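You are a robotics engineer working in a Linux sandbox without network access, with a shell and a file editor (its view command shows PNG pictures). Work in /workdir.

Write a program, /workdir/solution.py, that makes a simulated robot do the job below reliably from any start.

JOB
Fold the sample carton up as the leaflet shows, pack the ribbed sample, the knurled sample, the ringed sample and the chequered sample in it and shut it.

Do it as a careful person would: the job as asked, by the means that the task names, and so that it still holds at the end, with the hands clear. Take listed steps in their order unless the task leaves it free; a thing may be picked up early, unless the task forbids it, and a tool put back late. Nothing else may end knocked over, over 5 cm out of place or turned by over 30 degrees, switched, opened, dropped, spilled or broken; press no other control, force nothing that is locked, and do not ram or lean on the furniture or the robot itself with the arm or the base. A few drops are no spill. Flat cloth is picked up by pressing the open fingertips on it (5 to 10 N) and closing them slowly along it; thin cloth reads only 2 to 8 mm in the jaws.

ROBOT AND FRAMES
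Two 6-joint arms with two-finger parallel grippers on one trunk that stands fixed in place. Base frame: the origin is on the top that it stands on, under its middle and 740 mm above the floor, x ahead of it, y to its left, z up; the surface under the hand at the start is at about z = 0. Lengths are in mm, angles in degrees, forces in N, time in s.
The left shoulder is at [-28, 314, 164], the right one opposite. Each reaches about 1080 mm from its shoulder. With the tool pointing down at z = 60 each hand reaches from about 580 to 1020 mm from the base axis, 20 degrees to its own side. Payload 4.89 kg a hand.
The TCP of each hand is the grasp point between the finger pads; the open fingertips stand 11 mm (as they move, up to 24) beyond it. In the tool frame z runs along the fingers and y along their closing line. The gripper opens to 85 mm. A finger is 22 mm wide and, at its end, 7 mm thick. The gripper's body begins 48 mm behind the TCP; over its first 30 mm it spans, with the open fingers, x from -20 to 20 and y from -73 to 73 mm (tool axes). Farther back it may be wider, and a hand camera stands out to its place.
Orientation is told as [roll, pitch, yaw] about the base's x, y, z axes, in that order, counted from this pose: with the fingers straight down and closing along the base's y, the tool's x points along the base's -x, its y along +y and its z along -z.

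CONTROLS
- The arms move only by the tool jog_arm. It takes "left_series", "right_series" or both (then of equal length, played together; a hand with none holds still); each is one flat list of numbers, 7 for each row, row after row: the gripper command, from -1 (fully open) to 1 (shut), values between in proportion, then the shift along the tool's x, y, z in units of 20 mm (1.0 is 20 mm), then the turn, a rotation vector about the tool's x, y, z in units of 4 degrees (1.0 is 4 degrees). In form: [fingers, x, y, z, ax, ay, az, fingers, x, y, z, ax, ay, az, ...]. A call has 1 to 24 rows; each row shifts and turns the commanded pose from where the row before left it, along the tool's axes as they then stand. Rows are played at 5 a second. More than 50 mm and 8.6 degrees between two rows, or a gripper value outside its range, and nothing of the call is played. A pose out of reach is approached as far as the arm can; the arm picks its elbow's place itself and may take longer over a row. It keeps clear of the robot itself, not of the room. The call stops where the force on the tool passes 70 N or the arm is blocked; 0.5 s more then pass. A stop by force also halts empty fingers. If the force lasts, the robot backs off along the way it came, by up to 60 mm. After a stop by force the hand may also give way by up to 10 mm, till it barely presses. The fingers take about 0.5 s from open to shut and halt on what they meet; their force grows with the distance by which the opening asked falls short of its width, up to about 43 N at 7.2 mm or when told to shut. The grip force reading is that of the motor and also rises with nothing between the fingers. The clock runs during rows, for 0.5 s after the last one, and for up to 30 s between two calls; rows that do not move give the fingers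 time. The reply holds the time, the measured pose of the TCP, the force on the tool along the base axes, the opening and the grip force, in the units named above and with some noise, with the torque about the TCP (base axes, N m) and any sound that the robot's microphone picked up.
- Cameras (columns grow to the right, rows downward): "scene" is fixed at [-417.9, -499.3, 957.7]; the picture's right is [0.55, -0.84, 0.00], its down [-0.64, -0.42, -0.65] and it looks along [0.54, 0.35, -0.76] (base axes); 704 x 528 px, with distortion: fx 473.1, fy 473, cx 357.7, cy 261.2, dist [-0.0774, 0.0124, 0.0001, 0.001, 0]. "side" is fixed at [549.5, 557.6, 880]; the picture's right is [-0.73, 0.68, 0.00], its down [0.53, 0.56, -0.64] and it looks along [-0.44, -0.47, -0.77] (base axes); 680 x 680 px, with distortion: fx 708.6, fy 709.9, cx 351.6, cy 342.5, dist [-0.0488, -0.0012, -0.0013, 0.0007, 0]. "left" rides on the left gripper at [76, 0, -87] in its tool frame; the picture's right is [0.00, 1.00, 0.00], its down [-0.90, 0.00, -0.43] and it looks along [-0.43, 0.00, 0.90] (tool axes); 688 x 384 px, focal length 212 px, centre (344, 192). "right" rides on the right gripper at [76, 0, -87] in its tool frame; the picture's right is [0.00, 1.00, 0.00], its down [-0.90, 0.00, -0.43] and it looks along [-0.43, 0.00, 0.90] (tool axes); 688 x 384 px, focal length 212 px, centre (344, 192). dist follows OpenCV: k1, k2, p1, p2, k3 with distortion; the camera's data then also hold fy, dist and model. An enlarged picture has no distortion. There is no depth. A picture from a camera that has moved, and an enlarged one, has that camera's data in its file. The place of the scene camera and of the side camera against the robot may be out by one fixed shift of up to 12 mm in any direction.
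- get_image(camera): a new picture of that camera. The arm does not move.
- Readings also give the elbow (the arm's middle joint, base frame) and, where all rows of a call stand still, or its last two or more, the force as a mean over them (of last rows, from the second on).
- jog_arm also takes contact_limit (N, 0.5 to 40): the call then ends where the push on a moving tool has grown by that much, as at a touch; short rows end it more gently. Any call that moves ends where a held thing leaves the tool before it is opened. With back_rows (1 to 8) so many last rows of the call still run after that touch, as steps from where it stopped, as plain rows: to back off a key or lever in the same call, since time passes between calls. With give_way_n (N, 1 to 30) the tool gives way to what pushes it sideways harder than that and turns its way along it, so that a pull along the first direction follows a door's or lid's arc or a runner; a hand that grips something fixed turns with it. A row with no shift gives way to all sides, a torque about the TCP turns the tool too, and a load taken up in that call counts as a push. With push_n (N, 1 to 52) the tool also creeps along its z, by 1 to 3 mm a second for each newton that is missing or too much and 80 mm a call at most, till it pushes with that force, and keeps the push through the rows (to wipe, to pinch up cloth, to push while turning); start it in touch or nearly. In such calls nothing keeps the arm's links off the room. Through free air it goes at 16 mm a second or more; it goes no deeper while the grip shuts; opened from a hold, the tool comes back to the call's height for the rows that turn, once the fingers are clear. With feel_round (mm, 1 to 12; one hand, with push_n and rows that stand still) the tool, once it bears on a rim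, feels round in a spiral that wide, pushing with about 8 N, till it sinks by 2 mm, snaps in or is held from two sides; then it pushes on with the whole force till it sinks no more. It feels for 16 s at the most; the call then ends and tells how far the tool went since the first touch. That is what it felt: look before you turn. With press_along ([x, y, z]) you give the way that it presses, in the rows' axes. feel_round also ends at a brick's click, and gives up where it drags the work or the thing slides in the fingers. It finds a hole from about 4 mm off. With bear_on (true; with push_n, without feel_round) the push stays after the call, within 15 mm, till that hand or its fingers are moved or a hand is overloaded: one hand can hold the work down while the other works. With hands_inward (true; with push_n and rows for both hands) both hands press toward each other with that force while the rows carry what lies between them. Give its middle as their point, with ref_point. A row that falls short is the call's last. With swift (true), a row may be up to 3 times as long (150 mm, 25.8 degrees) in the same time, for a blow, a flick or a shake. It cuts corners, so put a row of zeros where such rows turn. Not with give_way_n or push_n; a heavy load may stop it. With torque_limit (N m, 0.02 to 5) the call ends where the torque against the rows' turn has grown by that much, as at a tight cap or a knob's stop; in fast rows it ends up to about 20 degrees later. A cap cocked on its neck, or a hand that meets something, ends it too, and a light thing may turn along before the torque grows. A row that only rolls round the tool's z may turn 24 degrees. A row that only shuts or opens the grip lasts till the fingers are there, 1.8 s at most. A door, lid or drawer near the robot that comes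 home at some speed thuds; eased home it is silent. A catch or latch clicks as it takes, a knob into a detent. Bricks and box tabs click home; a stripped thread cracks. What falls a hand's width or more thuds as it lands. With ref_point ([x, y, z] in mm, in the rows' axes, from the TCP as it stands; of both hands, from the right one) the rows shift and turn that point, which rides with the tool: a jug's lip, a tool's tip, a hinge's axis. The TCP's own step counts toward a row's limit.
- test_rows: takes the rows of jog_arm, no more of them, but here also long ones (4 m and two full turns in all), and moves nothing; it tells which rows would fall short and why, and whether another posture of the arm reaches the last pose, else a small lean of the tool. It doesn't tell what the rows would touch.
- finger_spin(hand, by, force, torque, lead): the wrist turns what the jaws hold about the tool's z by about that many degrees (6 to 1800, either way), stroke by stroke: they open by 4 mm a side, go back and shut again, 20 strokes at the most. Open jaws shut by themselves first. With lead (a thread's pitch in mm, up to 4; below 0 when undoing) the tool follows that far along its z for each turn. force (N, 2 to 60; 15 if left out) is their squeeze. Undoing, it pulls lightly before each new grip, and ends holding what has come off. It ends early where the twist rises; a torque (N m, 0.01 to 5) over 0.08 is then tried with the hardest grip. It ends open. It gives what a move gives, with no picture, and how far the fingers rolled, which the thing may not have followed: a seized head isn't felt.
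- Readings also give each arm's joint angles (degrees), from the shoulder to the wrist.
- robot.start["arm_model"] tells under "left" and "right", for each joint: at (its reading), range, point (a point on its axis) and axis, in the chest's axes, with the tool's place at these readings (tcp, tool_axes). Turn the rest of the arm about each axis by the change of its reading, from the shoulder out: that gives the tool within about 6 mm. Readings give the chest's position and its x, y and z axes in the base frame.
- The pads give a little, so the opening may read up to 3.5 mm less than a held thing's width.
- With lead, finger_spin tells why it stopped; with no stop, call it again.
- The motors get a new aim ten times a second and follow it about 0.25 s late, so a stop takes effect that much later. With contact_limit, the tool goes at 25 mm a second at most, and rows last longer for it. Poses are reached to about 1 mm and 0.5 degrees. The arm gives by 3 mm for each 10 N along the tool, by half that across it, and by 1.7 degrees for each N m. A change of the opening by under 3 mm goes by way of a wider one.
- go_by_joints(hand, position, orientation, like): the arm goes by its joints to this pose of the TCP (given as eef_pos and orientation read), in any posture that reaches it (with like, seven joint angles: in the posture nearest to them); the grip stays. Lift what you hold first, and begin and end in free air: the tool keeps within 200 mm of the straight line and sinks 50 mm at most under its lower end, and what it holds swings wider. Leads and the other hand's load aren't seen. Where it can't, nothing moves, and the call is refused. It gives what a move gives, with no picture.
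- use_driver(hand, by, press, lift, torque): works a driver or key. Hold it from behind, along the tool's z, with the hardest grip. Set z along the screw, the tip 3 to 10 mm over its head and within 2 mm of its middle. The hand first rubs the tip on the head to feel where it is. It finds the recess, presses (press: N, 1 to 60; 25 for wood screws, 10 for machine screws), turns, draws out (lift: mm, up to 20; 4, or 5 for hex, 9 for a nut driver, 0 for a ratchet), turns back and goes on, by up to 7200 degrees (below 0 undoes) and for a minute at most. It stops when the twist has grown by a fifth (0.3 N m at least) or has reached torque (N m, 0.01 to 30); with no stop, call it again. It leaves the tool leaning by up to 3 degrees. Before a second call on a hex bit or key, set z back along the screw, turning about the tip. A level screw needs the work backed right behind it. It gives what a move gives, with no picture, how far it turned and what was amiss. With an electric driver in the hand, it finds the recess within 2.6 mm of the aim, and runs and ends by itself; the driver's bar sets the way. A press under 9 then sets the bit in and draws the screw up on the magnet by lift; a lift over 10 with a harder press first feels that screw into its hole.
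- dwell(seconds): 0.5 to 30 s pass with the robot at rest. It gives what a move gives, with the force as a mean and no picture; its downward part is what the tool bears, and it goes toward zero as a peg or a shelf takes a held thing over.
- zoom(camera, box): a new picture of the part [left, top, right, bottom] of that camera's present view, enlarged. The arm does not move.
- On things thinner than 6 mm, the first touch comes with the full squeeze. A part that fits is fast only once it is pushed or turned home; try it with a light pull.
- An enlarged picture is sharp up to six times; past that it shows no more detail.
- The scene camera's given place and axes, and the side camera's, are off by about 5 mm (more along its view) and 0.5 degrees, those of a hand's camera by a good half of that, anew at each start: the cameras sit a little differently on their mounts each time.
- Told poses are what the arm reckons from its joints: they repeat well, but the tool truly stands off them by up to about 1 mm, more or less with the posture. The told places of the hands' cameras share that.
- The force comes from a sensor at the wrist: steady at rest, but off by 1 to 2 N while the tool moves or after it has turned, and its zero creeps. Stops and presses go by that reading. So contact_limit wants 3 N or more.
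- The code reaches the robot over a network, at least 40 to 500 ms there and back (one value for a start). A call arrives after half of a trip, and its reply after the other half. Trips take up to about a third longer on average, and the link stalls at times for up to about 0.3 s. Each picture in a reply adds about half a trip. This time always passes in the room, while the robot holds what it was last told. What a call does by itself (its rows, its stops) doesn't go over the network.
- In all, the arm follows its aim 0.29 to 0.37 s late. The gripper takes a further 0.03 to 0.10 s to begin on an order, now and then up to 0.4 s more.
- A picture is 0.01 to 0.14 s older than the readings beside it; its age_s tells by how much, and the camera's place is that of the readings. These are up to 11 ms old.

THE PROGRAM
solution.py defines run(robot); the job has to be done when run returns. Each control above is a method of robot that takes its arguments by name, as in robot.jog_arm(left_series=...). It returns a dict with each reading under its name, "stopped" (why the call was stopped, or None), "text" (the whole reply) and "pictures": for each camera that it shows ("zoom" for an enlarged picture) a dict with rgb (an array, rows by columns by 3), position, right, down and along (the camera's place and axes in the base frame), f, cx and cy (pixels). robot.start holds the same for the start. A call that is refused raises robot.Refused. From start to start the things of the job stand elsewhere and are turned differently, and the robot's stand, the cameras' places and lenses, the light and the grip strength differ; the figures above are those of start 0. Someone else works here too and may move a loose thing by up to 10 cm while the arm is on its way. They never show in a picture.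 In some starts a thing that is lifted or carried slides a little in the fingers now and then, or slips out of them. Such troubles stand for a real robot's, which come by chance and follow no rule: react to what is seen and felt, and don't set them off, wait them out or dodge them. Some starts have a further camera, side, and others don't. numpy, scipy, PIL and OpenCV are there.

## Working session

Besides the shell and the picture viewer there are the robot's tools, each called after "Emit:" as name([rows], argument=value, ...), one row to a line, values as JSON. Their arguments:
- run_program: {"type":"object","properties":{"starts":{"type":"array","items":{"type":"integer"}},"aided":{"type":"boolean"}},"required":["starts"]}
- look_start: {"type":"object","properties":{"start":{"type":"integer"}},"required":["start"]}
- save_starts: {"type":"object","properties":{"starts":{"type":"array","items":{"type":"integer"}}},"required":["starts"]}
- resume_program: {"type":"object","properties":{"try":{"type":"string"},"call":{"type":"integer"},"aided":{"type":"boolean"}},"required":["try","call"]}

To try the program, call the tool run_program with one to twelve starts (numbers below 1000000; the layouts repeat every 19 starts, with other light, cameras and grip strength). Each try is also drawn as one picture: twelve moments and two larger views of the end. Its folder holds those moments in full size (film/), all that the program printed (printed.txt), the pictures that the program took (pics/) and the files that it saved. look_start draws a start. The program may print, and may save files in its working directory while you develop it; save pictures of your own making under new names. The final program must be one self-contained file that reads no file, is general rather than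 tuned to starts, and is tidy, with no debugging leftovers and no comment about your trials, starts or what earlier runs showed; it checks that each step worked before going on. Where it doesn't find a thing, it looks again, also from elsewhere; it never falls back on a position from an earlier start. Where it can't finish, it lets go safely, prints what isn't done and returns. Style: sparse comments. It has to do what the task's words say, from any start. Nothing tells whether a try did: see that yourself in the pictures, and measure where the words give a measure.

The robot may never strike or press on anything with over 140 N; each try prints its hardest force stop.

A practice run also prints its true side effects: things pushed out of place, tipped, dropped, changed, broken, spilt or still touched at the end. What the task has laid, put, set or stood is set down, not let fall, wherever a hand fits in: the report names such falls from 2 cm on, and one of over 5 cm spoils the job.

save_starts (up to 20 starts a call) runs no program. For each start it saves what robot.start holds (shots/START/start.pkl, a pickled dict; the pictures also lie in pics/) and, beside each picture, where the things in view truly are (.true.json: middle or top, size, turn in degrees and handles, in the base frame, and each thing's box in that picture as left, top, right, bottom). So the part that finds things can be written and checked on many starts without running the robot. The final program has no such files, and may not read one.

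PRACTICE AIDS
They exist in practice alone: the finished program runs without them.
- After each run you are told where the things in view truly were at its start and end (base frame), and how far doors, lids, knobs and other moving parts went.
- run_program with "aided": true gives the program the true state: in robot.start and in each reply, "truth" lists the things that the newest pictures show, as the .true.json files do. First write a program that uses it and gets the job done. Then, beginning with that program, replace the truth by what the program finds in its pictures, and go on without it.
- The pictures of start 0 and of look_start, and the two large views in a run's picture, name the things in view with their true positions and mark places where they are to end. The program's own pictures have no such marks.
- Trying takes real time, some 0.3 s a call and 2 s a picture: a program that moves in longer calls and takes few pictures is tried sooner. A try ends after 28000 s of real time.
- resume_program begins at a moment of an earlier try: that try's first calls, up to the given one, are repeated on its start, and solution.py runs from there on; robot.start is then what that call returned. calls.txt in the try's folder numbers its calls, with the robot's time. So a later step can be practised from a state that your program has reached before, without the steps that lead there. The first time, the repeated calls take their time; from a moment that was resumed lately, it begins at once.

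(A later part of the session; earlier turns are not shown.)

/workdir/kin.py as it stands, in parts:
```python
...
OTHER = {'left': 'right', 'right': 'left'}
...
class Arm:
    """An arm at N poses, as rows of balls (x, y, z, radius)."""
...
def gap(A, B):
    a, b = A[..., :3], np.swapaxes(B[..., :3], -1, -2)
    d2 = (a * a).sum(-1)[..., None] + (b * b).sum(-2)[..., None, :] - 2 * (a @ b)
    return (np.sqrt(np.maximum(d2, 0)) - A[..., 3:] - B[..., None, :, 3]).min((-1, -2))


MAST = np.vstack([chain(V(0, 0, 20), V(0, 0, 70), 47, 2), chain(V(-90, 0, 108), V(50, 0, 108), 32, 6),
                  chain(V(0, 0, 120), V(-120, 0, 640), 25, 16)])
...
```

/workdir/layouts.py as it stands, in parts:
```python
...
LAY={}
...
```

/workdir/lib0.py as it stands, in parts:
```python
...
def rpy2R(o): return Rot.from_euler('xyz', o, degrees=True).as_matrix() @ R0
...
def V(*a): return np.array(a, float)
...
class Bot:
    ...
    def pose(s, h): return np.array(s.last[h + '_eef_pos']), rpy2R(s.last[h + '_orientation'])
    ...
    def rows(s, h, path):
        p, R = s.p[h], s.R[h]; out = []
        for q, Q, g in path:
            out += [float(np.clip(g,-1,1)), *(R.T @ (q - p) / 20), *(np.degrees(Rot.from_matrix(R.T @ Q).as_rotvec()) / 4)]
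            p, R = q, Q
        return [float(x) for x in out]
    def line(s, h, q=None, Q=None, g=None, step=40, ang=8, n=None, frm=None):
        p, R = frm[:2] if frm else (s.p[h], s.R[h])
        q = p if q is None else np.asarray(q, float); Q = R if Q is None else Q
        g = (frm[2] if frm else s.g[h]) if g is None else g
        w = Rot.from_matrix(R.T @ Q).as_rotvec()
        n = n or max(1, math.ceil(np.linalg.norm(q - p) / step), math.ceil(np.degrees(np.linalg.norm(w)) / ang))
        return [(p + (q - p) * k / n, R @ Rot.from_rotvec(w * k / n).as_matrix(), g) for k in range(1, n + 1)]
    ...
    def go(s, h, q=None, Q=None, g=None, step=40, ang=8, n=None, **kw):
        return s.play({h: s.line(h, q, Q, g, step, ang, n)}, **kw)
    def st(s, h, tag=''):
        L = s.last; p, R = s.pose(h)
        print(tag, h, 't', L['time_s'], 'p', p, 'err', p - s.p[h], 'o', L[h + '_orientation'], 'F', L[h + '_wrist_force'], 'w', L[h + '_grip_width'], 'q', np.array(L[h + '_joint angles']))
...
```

View /workdir/tmp/v.png

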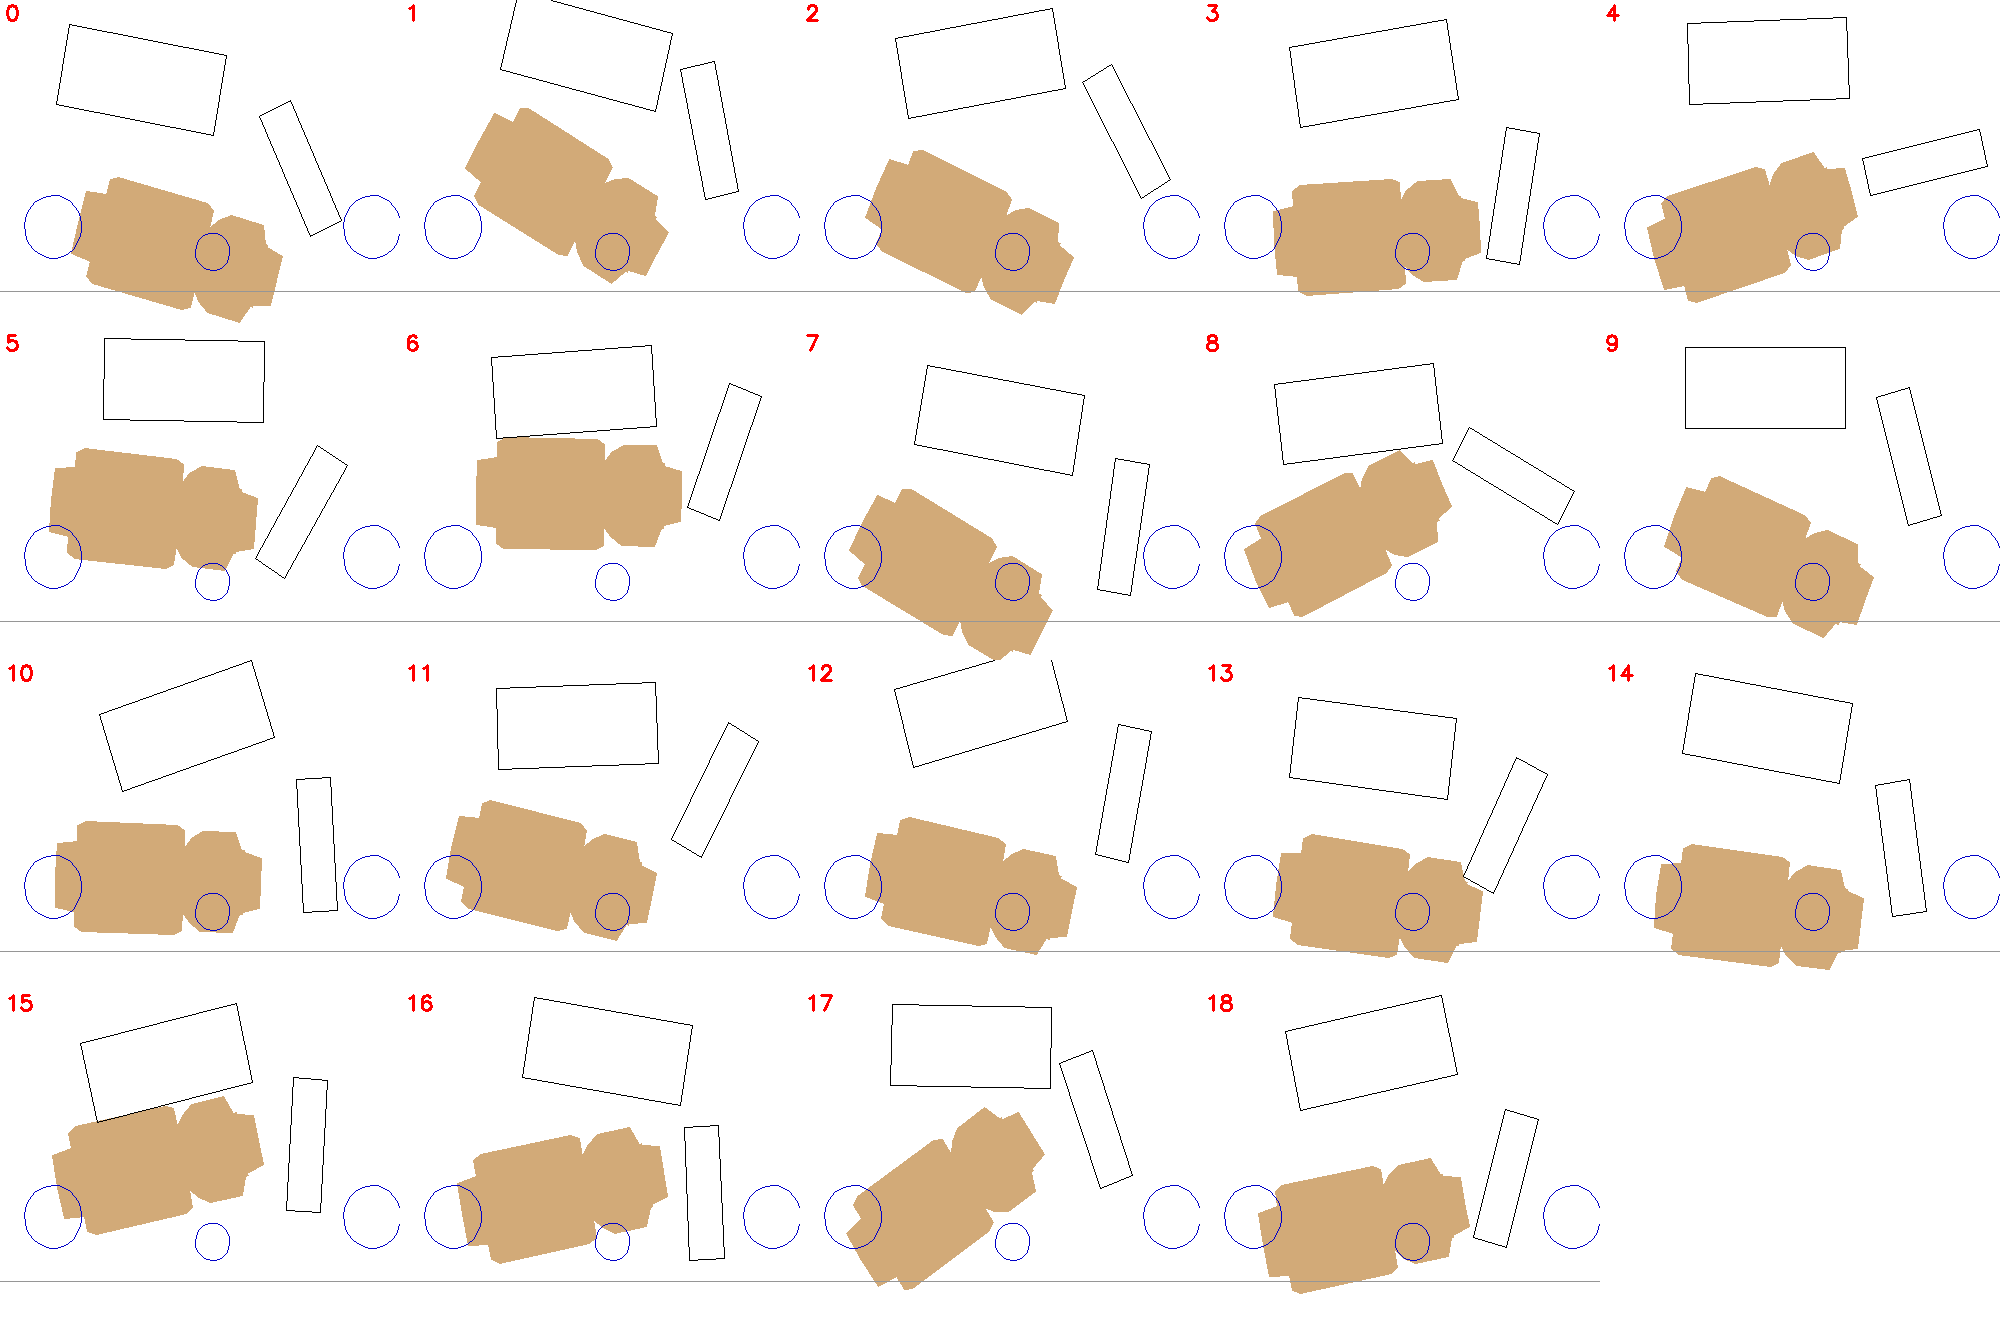

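```bash
cd /workdir && cat lib0.py && cat kin.py && ls runs
```

```text
import math, time
import numpy as np, cv2
from scipy.spatial.transform import Rotation as Rot

R0 = np.diag([-1., 1., -1.])
def rpy2R(o): return Rot.from_euler('xyz', o, degrees=True).as_matrix() @ R0
def R2rpy(R): return Rot.from_matrix(R @ R0).as_euler('xyz', degrees=True)
def rv(axis, deg):
    a = np.asarray(axis, float)
    return Rot.from_rotvec(a / np.linalg.norm(a) * math.radians(deg)).as_matrix()
def V(*a): return np.array(a, float)
np.set_printoptions(precision=1, suppress=True, linewidth=200)

class Bot:
    def __init__(s, robot):
        s.r = robot; s.last = robot.start; s.n = 0
        s.p = {}; s.R = {}; s.g = {}
        for h in ('left', 'right'):
            s.sync(h); s.g[h] = 1 - 2 * s.last[h + '_grip_width'] / 85
    def pose(s, h): return np.array(s.last[h + '_eef_pos']), rpy2R(s.last[h + '_orientation'])
    def sync(s, h): s.p[h], s.R[h] = s.pose(h)
    def rows(s, h, path):
        p, R = s.p[h], s.R[h]; out = []
        for q, Q, g in path:
            out += [float(np.clip(g,-1,1)), *(R.T @ (q - p) / 20), *(np.degrees(Rot.from_matrix(R.T @ Q).as_rotvec()) / 4)]
            p, R = q, Q
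        return [float(x) for x in out]
    def line(s, h, q=None, Q=None, g=None, step=40, ang=8, n=None, frm=None):
        p, R = frm[:2] if frm else (s.p[h], s.R[h])
        q = p if q is None else np.asarray(q, float); Q = R if Q is None else Q
        g = (frm[2] if frm else s.g[h]) if g is None else g
        w = Rot.from_matrix(R.T @ Q).as_rotvec()
        n = n or max(1, math.ceil(np.linalg.norm(q - p) / step), math.ceil(np.degrees(np.linalg.norm(w)) / ang))
        return [(p + (q - p) * k / n, R @ Rot.from_rotvec(w * k / n).as_matrix(), g) for k in range(1, n + 1)]
    def play(s, paths, **kw):
        n = max(len(v) for v in paths.values())
        paths = {h: v + [v[-1]] * (n - len(v)) for h, v in paths.items()}
        for i in range(0, n, 24):
            a = {h + '_series': s.rows(h, v[i:i + 24]) for h, v in paths.items()}
            s.last = s.r.jog_arm(**a, **kw); s.n += 1
            for h, v in paths.items(): s.p[h], s.R[h], s.g[h] = v[min(n, i + 24) - 1]
            if s.last['stopped']:
                print('STOP', s.last['stopped'])
                for h in paths: s.sync(h)
                return False
        return True
    def go(s, h, q=None, Q=None, g=None, step=40, ang=8, n=None, **kw):
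        return s.play({h: s.line(h, q, Q, g, step, ang, n)}, **kw)
    def st(s, h, tag=''):
        L = s.last; p, R = s.pose(h)
        print(tag, h, 't', L['time_s'], 'p', p, 'err', p - s.p[h], 'o', L[h + '_orientation'], 'F', L[h + '_wrist_force'], 'w', L[h + '_grip_width'], 'q', np.array(L[h + '_joint angles']))
    def shot(s, cam, name, box=None):
        r = s.r.zoom(camera=cam, box=box) if box else s.r.get_image(camera=cam)
        s.n += 1
        p = r['pictures']['zoom' if box else cam]
        cv2.imwrite(name + '.png', p['rgb'][:, :, ::-1])
        import pickle; pickle.dump((p, r.get('truth')), open(name + '.pkl', 'wb'))
        return r
def parts(r):
    return {t['name'].replace('sample carton ', ''): t for t in r.get('truth', [])}

def unit(a): a = np.asarray(a, float); return a / np.linalg.norm(a)
def frame(z, x):
    z = unit(z); x = unit(x - z * (z @ x))
    return np.stack([x, np.cross(z, x), z], 1)
def lean(toward, deg, cam):
    """fingers down, wrist leaning toward a level direction; camera on side cam"""
    t = unit(toward); z = np.array([0, 0, -1.]) * math.cos(math.radians(deg)) - t * math.sin(math.radians(deg))
    return frame(z, np.asarray(cam, float))
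def angles(r):
    return ' '.join('%s=%.0f' % (''.join(w[0] for w in k.split()) if k != 'lid' else k, t['now']) for k, t in sorted(parts(r).items()) if 'now' in t)
def carton(r):
    t = parts(r).get('sample carton')
    return (t['centre'], t['yaw'], t['tilt']) if t else None
SIDE = {'left': 1., 'right': -1.}
OTHER = {'left': 'right', 'right': 'left'}
LIMITS = np.array([[-170, 170], [-95, 112], [2, 164], [-66, 273], [-170, 170], [-175, 175]], float)
X, Y, Z = np.eye(3)


def dot(a, b):
    return (a * b).sum(-1)


def arm_ik(h, P, R):
    """Elbow-up joint angles (N, 6), a reach mask and the link points for TCP poses."""
    s = SIDE[h]
    foot = V(60, 420 * s, 164)
    z = R[:, :, 2]
    w = P - z * 242
    r = np.hypot(w[:, 0] - foot[0], w[:, 1] - foot[1])
    a = np.arctan2(w[:, 1] - foot[1], w[:, 0] - foot[0]) + s * np.arcsin(134 / np.maximum(r, 135))
    d = np.stack([np.cos(a), np.sin(a), 0 * a], 1)
    n = np.stack([-d[:, 1], d[:, 0], 0 * a], 1)
    a5 = np.cross(z, n)
    a5 /= np.maximum(np.linalg.norm(a5, axis=1), 1e-6)[:, None]
    w1 = w - a5 * 100
    x, y = dot(w1 - foot, d), w1[:, 2] - foot[2]
    c = (x * x + y * y - 425 ** 2 - 392 ** 2) / (2 * 425 * 392)
    ok = (r > 136) & (abs(c) < 1)
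    c = np.clip(c, -1, 1)
    q3 = np.arccos(c)
    q2 = np.arctan2(x, y) - np.arctan2(392 * np.sin(q3), 425 + 392 * c)
    q4 = q2 + q3 + np.pi / 2 - np.arctan2(dot(a5, d), a5[:, 2])
    q5 = np.arccos(np.clip(-s * dot(z, n), -1, 1))
    q6 = -s * np.arctan2(dot(R[:, :, 1], a5), -dot(R[:, :, 0], a5))
    q = np.degrees(np.stack([-s * a, q2, q3, q4, q5, q6], 1))
    q[:, 0] = (q[:, 0] + 180) % 360 - 180
    q[:, 3] = (q[:, 3] + 76) % 360 - 76
    elbow = foot + 425 * (d * np.sin(q2)[:, None] + Z * np.cos(q2)[:, None])
    return q, ok, (foot + 0 * w, -s * n, elbow, w1, w, a5)


def arm_fk(h, q):
    s = SIDE[h]
    q1, q2, q3, q4, q5, q6 = np.radians(q).T[:, :, None]
    d = X * np.cos(q1) - Y * s * np.sin(q1)
    m = s * np.cross(d, Z)
    along = lambda a: d * np.sin(a) + Z * np.cos(a)
    a5 = along(q2 + q3 + np.pi / 2 - q4)
    z = m * np.cos(q5) + along(q2 + q3 + np.pi - q4) * np.sin(q5)
    x = -a5 * np.cos(q6) + s * np.cross(z, a5) * np.sin(q6)
    P = V(60, 420 * s, 164) + 425 * along(q2) + 392 * along(q2 + q3) + 134 * m + 100 * a5 + 242 * z
    return P, np.stack([x, np.cross(z, x), z], 2)


def tip_z(w):
    return np.interp(w, [0, 20, 42, 65, 85], [24, 23.6, 21.7, 17.3, 11])


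def hand_balls(w):
    t, f, B = tip_z(w), w / 85, []
    for s in (-1, 1):
        B += [[0, s * (w / 2 + 2), t - 10, 11], [0, s * (w / 2 + 2), t - 26, 12], [0, s * (w / 2 + 17), t - 50, 17],
              [0, s * (39 + 27 * f), -45 - 18 * f, 15], [0, s * (53 + 11 * f), -64 - 21 * f, 14]]
    B += [[0, 0, -62, 20], [0, 22, -82, 22], [0, -22, -82, 22], [0, 0, -120, 39], [0, 0, -150, 39],
          [-43, 0, -103, 23], [78, 0, -102, 22], [52, 0, -117, 14]]
    return np.array(B, float)


def chain(a, b, r, n):
    t = np.linspace(0, 1, n)[:, None]
    c = a[..., None, :] + (b - a)[..., None, :] * t
    return np.concatenate([c, np.full(c.shape[:-1] + (1,), r)], -1).astype(np.float32)


class Arm:
    """An arm at N poses, as rows of balls (x, y, z, radius)."""

    def __init__(self, h, P, R, w=0.):
        P, R = np.reshape(P, (-1, 3)), np.reshape(R, (-1, 3, 3))
        self.q, self.ok, (foot, m, e, w1, wc, a5) = arm_ik(h, P, R)
        z = R[:, :, 2]
        H = np.stack([hand_balls(x) for x in w]) if np.ndim(w) else hand_balls(w)[None]
        c = H[..., :3] @ R.transpose(0, 2, 1) + P[:, None]
        self.hand = np.concatenate([c, H[..., 3:] + 0 * c[..., :1]], -1).astype(np.float32)
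        cat = lambda *a: np.concatenate(a, 1)
        self.root = cat(chain(foot - Z * 130, foot + Z * 15, 68, 4), chain(foot + m * 50, foot + m * 150, 62, 3),
                        chain(foot + m * 138, e + m * 138, 54, 9)[:, 1:])
        self.fore = cat(chain(e + m * 150, e, 60, 3), chain(e + m * 7, w1 - m * 127, 43, 10)[:, 1:])
        self.wrist = cat(chain(w1 - m * 140, w1, 43, 4), chain(w1 + a5 * 45, wc, 43, 2), chain(wc - z * 20, wc + z * 65, 41, 3))
        self.end = cat(self.wrist, self.hand)
        self.all = cat(self.root, self.fore, self.end)

    def room(self):
        """Millimetres to spare from the arm's own limits, its own links and the mast."""
        joints = np.minimum(self.q - LIMITS[:, 0], LIMITS[:, 1] - self.q).min(1)
        bent = np.minimum(self.q[:, 4], 180 - self.q[:, 4]) - 15
        r = np.min([4 * joints, 4 * bent, gap(self.end, self.root) - 31, gap(self.hand, self.fore) - 25,
                    gap(self.all[:, 7:], MAST) - 10, (self.end[:, :9, 2] - self.end[:, :9, 3]).min(1) - 10], 0)
        return np.where(self.ok, r, -200)


def gap(A, B):
    a, b = A[..., :3], np.swapaxes(B[..., :3], -1, -2)
    d2 = (a * a).sum(-1)[..., None] + (b * b).sum(-2)[..., None, :] - 2 * (a @ b)
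    return (np.sqrt(np.maximum(d2, 0)) - A[..., 3:] - B[..., None, :, 3]).min((-1, -2))


MAST = np.vstack([chain(V(0, 0, 20), V(0, 0, 70), 47, 2), chain(V(-90, 0, 108), V(50, 0, 108), 32, 6),
                  chain(V(0, 0, 120), V(-120, 0, 640), 25, 16)])


def block_gap(B, block):
    """Distance of balls to a block (x, y, yaw, half length, half depth, height, sloped)."""
    x, y, yaw, hl, hd, top, sloped = block
    c, s = math.cos(math.radians(yaw)), math.sin(math.radians(yaw))
    dx, dy = B[..., 0] - x, B[..., 1] - y
    a, b, z = dx * c + dy * s, dy * c - dx * s, B[..., 2]
    out = np.maximum(abs(b) - hd, z - top)
    if sloped:
        k = math.hypot(top, 2 * hd)
        out = np.maximum(out, (z * 2 * hd - (b + hd) * top) / k - 4)
    side = abs(a) - hl
    d = np.where((out > 0) & (side > 0), np.hypot(out, side), np.maximum(out, side))
    return (d - B[..., 3]).min(-1)
002_start1
003_start1
004_start6
005_start6
006_start6
007_start6
008_start6
009_start6
010_start6
011_start0
011_start14
011_start3
```

```bash
cd /workdir && cat layouts.py && cat e.py && cat vis.py && cat mont.py
```

```text
import json, glob, numpy as np, math
LAY={}
for i in range(19):
    th={}
    for f in glob.glob(f'/workdir/shots/{i}/pics/*.true.json'):
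        for t in json.load(open(f))['things']: th[t['name']]=t
    S=np.array([th[n+' sample']['centre'][:2] for n in ('ribbed','knurled','ringed','chequered')])
    d=S[0]-S[3]; d/=np.linalg.norm(d); c=S.mean(0)+1.5*d
    L=th['sample carton leaflet']; C=th['sample carton']
    LAY[i]=dict(carton=(C['centre'][0],C['centre'][1],(C['yaw']%360)-180),leaf=(L['centre'][0],L['centre'][1],L['yaw'],210,96.5,265,True),
       board=(c[0],c[1],math.degrees(math.atan2(d[1],d[0])),158,45,25,False),samples=S)
def run(robot):
    b=Bot(robot)
    c,yaw,_=carton(robot.start); c=V(*c)
    b.go('left',b.p['left']*V(1,1,0)+V(0,0,380))
    Q=rpy2R([0,0,0]); c[1]-=20
    b.go('left',V(c[0]+60,c[1],300),Q); b.go('left',V(c[0],c[1],15),Q,-0.8); b.go('left',None,n=1); b.st('left')
    b.go('left',n=3,push_n=15); b.st('left','push'); b.sync('left'); print(carton(b.last))
    for k in range(2):
        b.go('left',b.p['left']+V(45,0,0),step=10,push_n=15); b.st('left','drag'); b.sync('left'); print(carton(b.last),angles(b.last))
    b.go('left',None,rpy2R([0,0,15]),ang=3,push_n=15); b.st('left','turn'); b.sync('left'); print(carton(b.last))
import numpy as np, cv2, pickle, math
def project(p, P):
    d = np.asarray(P, float) - p['position']
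    z = d @ p['along']; x = d @ p['right'] / z; y = d @ p['down'] / z
    if 'dist' in p and p.get('dist') is not None:
        k1, k2, p1, p2, k3 = p['dist']; r2 = x*x + y*y
        s = 1 + r2*(k1 + r2*(k2 + r2*k3))
        x, y = x*s + 2*p1*x*y + p2*(r2 + 2*x*x), y*s + p1*(r2 + 2*y*y) + 2*p2*x*y
    return np.stack([p['f']*x + p['cx'], p.get('fy', p['f'])*y + p['cy']], -1)
def rect(p, c, psi, z, u0, u1, v0, v1, s):
    """rows: u (down), cols: v (right)"""
    U, Vv = np.meshgrid(np.arange(u0, u1, 1/s), np.arange(v0, v1, 1/s), indexing='ij')
    cs, sn = math.cos(math.radians(psi)), math.sin(math.radians(psi))
    P = np.stack([c[0] + cs*U - sn*Vv, c[1] + sn*U + cs*Vv, np.full_like(U, z)], -1)
    m = project(p, P).astype(np.float32) - 0.5
    return cv2.remap(p['rgb'], m[..., 0], m[..., 1], cv2.INTER_CUBIC)
import sys, cv2, numpy as np, glob, os
# mont.py cols width files...
cols=int(sys.argv[1]); W=int(sys.argv[2]); g=[]
for f in sys.argv[3:]:
    im=cv2.imread(f); im=cv2.resize(im,(W,int(im.shape[0]*W/im.shape[1])),interpolation=cv2.INTER_AREA)
    cv2.putText(im,os.path.basename(f)[:-4],(4,16),0,0.55,(0,255,255),1,cv2.LINE_AA); g.append(im)
rows=[]
for i in range(0,len(g),cols):
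    r=g[i:i+cols]; H=max(x.shape[0] for x in r)
    r=[np.pad(x,((0,H-x.shape[0]),(0,0),(0,0))) for x in r]+[np.zeros((H,W,3),np.uint8)]*(cols-len(r))
    rows.append(np.hstack(r))
cv2.imwrite('/workdir/tmp/v.png',np.vstack(rows))
```

```bash
cd /workdir && python3 -c "
from layouts import LAY
import numpy as np
np.set_printoptions(precision=0,suppress=True)
for i,l in LAY.items(): print(i,np.array(l['carton']),np.array(l['leaf'][:3]),np.array(l['board'][:3]))
"; ls start0/pics; python3 mont.py 2 700 start0/pics/000_scene.png start0/pics/000_side.png; ls runs/010_start6 runs/010_start6/film; ls tmp
```

```text
0 [ 20. 165. -15.] [ 410.  188. -100.] [ 199. -231. -155.]
1 [167. 182. -30.] [ 478.   69. -104.] [ 289. -255. -168.]
2 [ 72. 180. -24.] [449.  85. -80.] [ 288. -299.   29.]
3 [ 35. 168.   4.] [425. 103. -81.] [ 133. -264.  170.]
4 [ 41. 228.  17.] [454. 117. -88.] [ 213. -295.  -77.]
5 [175. 230.  -6.] [480.  76. -91.] [ 166. -232.  148.]
6 [210. 164.  -1.] [453. 102. -86.] [ 310. -293.  160.]
7 [ 47. 225. -29.] [ 385.   34. -100.] [ 131. -290.   -9.]
8 [ 89. 235.  25.] [400. 143. -83.] [ 253. -265.   61.]
9 [ 83. 182. -22.] [461. 125. -90.] [ 299. -254. -165.]
10 [ 80. 219.  -2.] [443.  68. -72.] [ 159. -274.    3.]
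11 [110. 233. -13.] [443.  93. -88.] [ 290. -269.  -29.]
12 [ 72. 182. -12.] [492.  83. -75.] [ 283. -291.  169.]
13 [ 37. 165.  -8.] [390. 105. -97.] [ 206. -243.  -26.]
14 [ 15. 216.  -7.] [ 437.  119. -100.] [ 152. -232. -172.]
15 [171. 216.  12.] [426. 121. -77.] [ 230. -248.   -4.]
16 [102. 204.  11.] [453.  14. -99.] [ 117. -241. -177.]
17 [ 66. 236.  34.] [465. 109. -91.] [ 292. -220. -160.]
18 [ 29. 201.  11.] [450. 109. -78.] [ 150. -245.  165.]
000_left.json
000_left.png
000_right.json
000_right.png
000_scene.json
000_scene.png
000_side.json
000_side.png
runs/010_start6:
calls.txt
film
film.png
printed.txt
solution.py

runs/010_start6/film:
00_26s.png
01_32s.png
02_37s.png
03_43s.png
04_49s.png
05_54s.png
06_54s.png
07_59s.png
08_65s.png
09_77s.png
10_83s.png
11_87s.png
a.py
scene0.png
scene12.png
scene18.png
scene6.png
side0.png
side12.png
side18.png
side6.png
v.png
```

View /workdir/tmp/v.png

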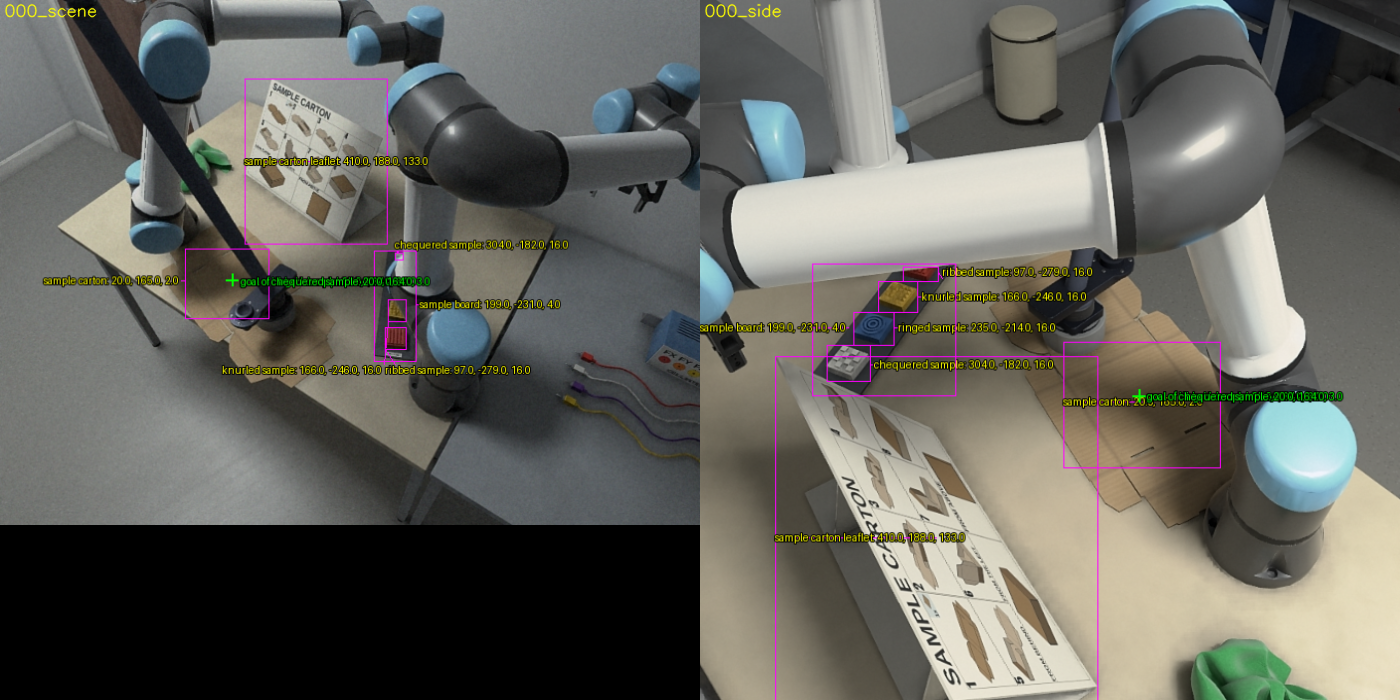

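```bash
cd /workdir && cat > e.py <<'EOF'
def probe(b,h,p0,Q,p1,tag):
    path=[(V(p0[0],p0[1],260),Q,1),(p0,Q,1)]+b.line(h,p1,Q,n=22,frm=(p0,Q,1))
    r=b.r.test_rows(**{h+'_series':b.rows(h,path)})
    print(tag,r['text'][:420].replace('\n',' | '))
    P=np.array([x[0] for x in path]); R=np.array([x[1] for x in path])
    A=Arm(h,P,R); o=OTHER[h]; B=Arm(o,*b.pose(o))
    print(' arm',gap(A.all,B.all).round()[1::2],' mast',gap(A.all[:,7:],MAST).round()[1::2])
def run(robot):
    b=Bot(robot)
    b.go('left',V(400,300,380),g=1); b.go('left',V(250,300,380))
    Q=rpy2R([0,0,0])
    probe(b,'left',V(220,60,40),Q,V(0,30,40),'mast')
    b.go('right',V(300,-200,330),g=1); b.go('right',V(200,0,200)); b.go('right',V(200,0,40)); b.st('right')
    probe(b,'left',V(200,200,40),Q,V(200,24,40),'y')
    b.go('right',None,rpy2R([0,0,-90])); b.st('right')
    probe(b,'left',V(200,200,40),rpy2R([0,0,90]),V(200,24,40),'y90')
    b.go('right',None,rpy2R([30,0,0])); b.st('right')
    probe(b,'left',V(200,140,40),rpy2R([-30,0,0]),V(200,8,40),'lean')
EOF
cat lib0.py kin.py e.py > solution.py
```

```text
(no output)
```

Emit:
run_program(starts=[6], aided=true)

```text
start 6: the program ran to its end; ended at 18 s after 11 calls; force stops 0; side effects: none; picture: runs/012_start6/film.png
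truly, at the start (base frame, mm): sample carton middle [210.0, 164.0, 2.0], turned 179.0 degrees; ribbed sample middle [204.0, -254.0, 16.0], turned -108.0 degrees; sample carton inside top [210.0, 162.0, 3.0], turned 179.0 degrees; knurled sample middle [275.0, -280.0, 16.0], turned -113.0 degrees; ringed sample middle [347.0, -307.0, 16.0], turned -109.0 degrees; chequered sample middle [418.0, -334.0, 16.0], turned -112.0 degrees; sample carton leaflet middle [453.0, 102.0, 133.0], turned -86.0 degrees; sample carton left back ear middle [315.0, 51.0, 2.0], turned to 0.0 degrees (shut 90.0, open 0.0); sample carton left lid wing middle [303.0, -60.0, 2.0], turned to 0.0 degrees (shut 90.0, open 0.0); sample carton left side middle [317.0, 162.0, 2.0], turned to -0.0 degrees (shut 90.0, open 0.0); sample carton left front ear middle [319.0, 275.0, 2.0], turned to -0.0 degrees (shut 90.0, open 0.0); sample carton back wall middle [208.0, 52.0, 2.0], turned to -0.0 degrees (shut 90.0, open 0.0); sample carton lid middle [206.0, -55.0, 2.0], turned to 0.0 degrees (shut 90.0, open 0.0)
truly, at the end (base frame, mm): sample carton middle [210.0, 164.0, 2.0], turned 179.0 degrees; ribbed sample middle [204.0, -254.0, 16.0], turned -108.0 degrees; sample carton inside top [210.0, 162.0, 3.0], turned 179.0 degrees; knurled sample middle [275.0, -280.0, 16.0], turned -113.0 degrees; ringed sample middle [347.0, -307.0, 16.0], turned -109.0 degrees; chequered sample middle [418.0, -334.0, 16.0], turned -112.0 degrees; sample carton back wall middle [208.0, 52.0, 2.0], turned to -0.0 degrees (shut 90.0, open 0.0); sample carton lid middle [206.0, -55.0, 2.0], turned to 0.0 degrees (shut 90.0, open 0.0); sample carton right lid wing middle [109.0, -57.0, 2.0], turned to 0.0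 degrees (shut 90.0, open 0.0); sample carton right back ear middle [101.0, 54.0, 2.0], turned to 0.0 degrees (shut 90.0, open 0.0); sample carton left lid wing middle [303.0, -60.0, 2.0], turned to 0.0 degrees (shut 90.0, open 0.0); sample carton left back ear middle [315.0, 51.0, 2.0], turned to 0.0 degrees (shut 90.0, open 0.0); sample carton lid flap middle [205.0, -157.0, 2.0], turned to 0.0 degrees (shut 90.0, open 0.0); sample carton right side middle [103.0, 166.0, 2.0], turned to -0.0 degrees (shut 90.0, open 0.0); sample carton left side middle [317.0, 162.0, 2.0], turned to -0.0 degrees (shut 90.0, open 0.0); sample carton leaflet middle [453.0, 102.0, 133.0], turned -86.0 degrees
truly, parts that move: sample carton left back ear turns from 90 (shut) to 0 (open) degrees: 0 at the start, 0 to 0 on the way, 0 at the end; sample carton left lid wing turns from 90 (shut) to 0 (open) degrees: 0 at the start, 0 to 0 on the way, 0 at the end; sample carton left side turns from 90 (shut) to 0 (open) degrees: -0 at the start, -0 to -0 on the way, -0 at the end; sample carton left front ear turns from 90 (shut) to 0 (open) degrees: -0 at the start, -0 to -0 on the way, -0 at the end; sample carton back wall turns from 90 (shut) to 0 (open) degrees: -0 at the start, -0 to -0 on the way, -0 at the end; sample carton lid turns from 90 (shut) to 0 (open) degrees: 0 at the start, 0 to 0 on the way, 0 at the end; sample carton wall top turns from 90 (shut) to 0 (open) degrees: -0 at the start, -0 to -0 on the way, -0 at the end; sample carton front wall turns from 90 (shut) to 0 (open) degrees: -0 at the start, -0 to -0 on the way, -0 at the end
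mast left hand would fall short: row 19, 20, 21, 22, 23, 24 (row 19: the arm would meet the robot's body; short by 5.0 mm and 0.0 degrees; no clear posture reaches the last pose from here)
 arm [244. 238. 232. 228. 225. 224. 224. 225. 228. 232. 237. 243.]  mast [ 61.  44.  29.  16.   7.   4.   1. -16. -30. -32. -38. -50.]
 right t 11.5 p [199.4  -0.1  40.4] err [-0.6 -0.1  0.4] o [-0.1, 0.0, 0.0] F [-0.2, -0.1, 0.4] w 0.0 q [ 54.    9.6   0.  130.5 140.   90.1  54. ]
y left hand would fall short: row 18, 19, 20, 21, 22, 23, 24 (row 18: the arm would meet the other arm; short by 9.0 mm and 0.0 degrees; no clear posture reaches the last pose from here; it does with the tool turned by [-30.0, 0.0, 0.0] degrees about the base axes)
 arm [ 66.  50.  34.  18.   2. -14. -26. -20. -24. -32. -46. -62.]  mast [161. 146. 132. 118. 104.  90.  77.  65.  53.  43.  35.  29.]
 right t 14.9 p [199.6   0.2  39.7] err [-0.4  0.2 -0.3] o [-0.2, -0.1, -90.2] F [-0.7, 1.5, -0.3] w 0.0 q [ 53.9   9.7   0.  130.5 140.   89.9 144.2]
y90 left hand would fall short: row 18, 19, 20, 21, 22, 23, 24 (row 18: the arm would meet the other arm; short by 10.0 mm and 0.0 degrees; no clear posture reaches the last pose from here; it does with the tool turned by [0.0, -30.0, 0.0] degrees about the base axes)
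 arm [ -0. -16. -32. -40. -24. -18. -30. -41. -42. -49. -47. -63.]  mast [142. 133. 124. 117. 110. 105.  96.  85.  75.  66.  59.  54.]
 right t 18.2 p [199.8   0.   39.9] err [-0.2  0.  -0.1] o [30.2, 0.0, -0.2] F [0.3, 0.1, -0.1] w 0.0 q [ 41.   10.2   0.  150.1 181.2  67.8  45.3]
lean left hand would fall short: row 2, 3, 4, 5, 6, 7, 8, 9, 10, 11, 12, 13, 14, 15, 16, 17, 18, 19, 20, 21, 22, 23, 24 (row 2: the arm would meet the robot's body; short by 66.0 mm and 0.0 degrees; another posture of the arm reaches the last pose)
 arm [ 84.  72.  60.  48.  36.  24.  12.   0. -12. -24. -28. -29.]  mast [150. 140. 129. 118. 107.  97.  87.  77.  67.  58.  49.  41.]
```

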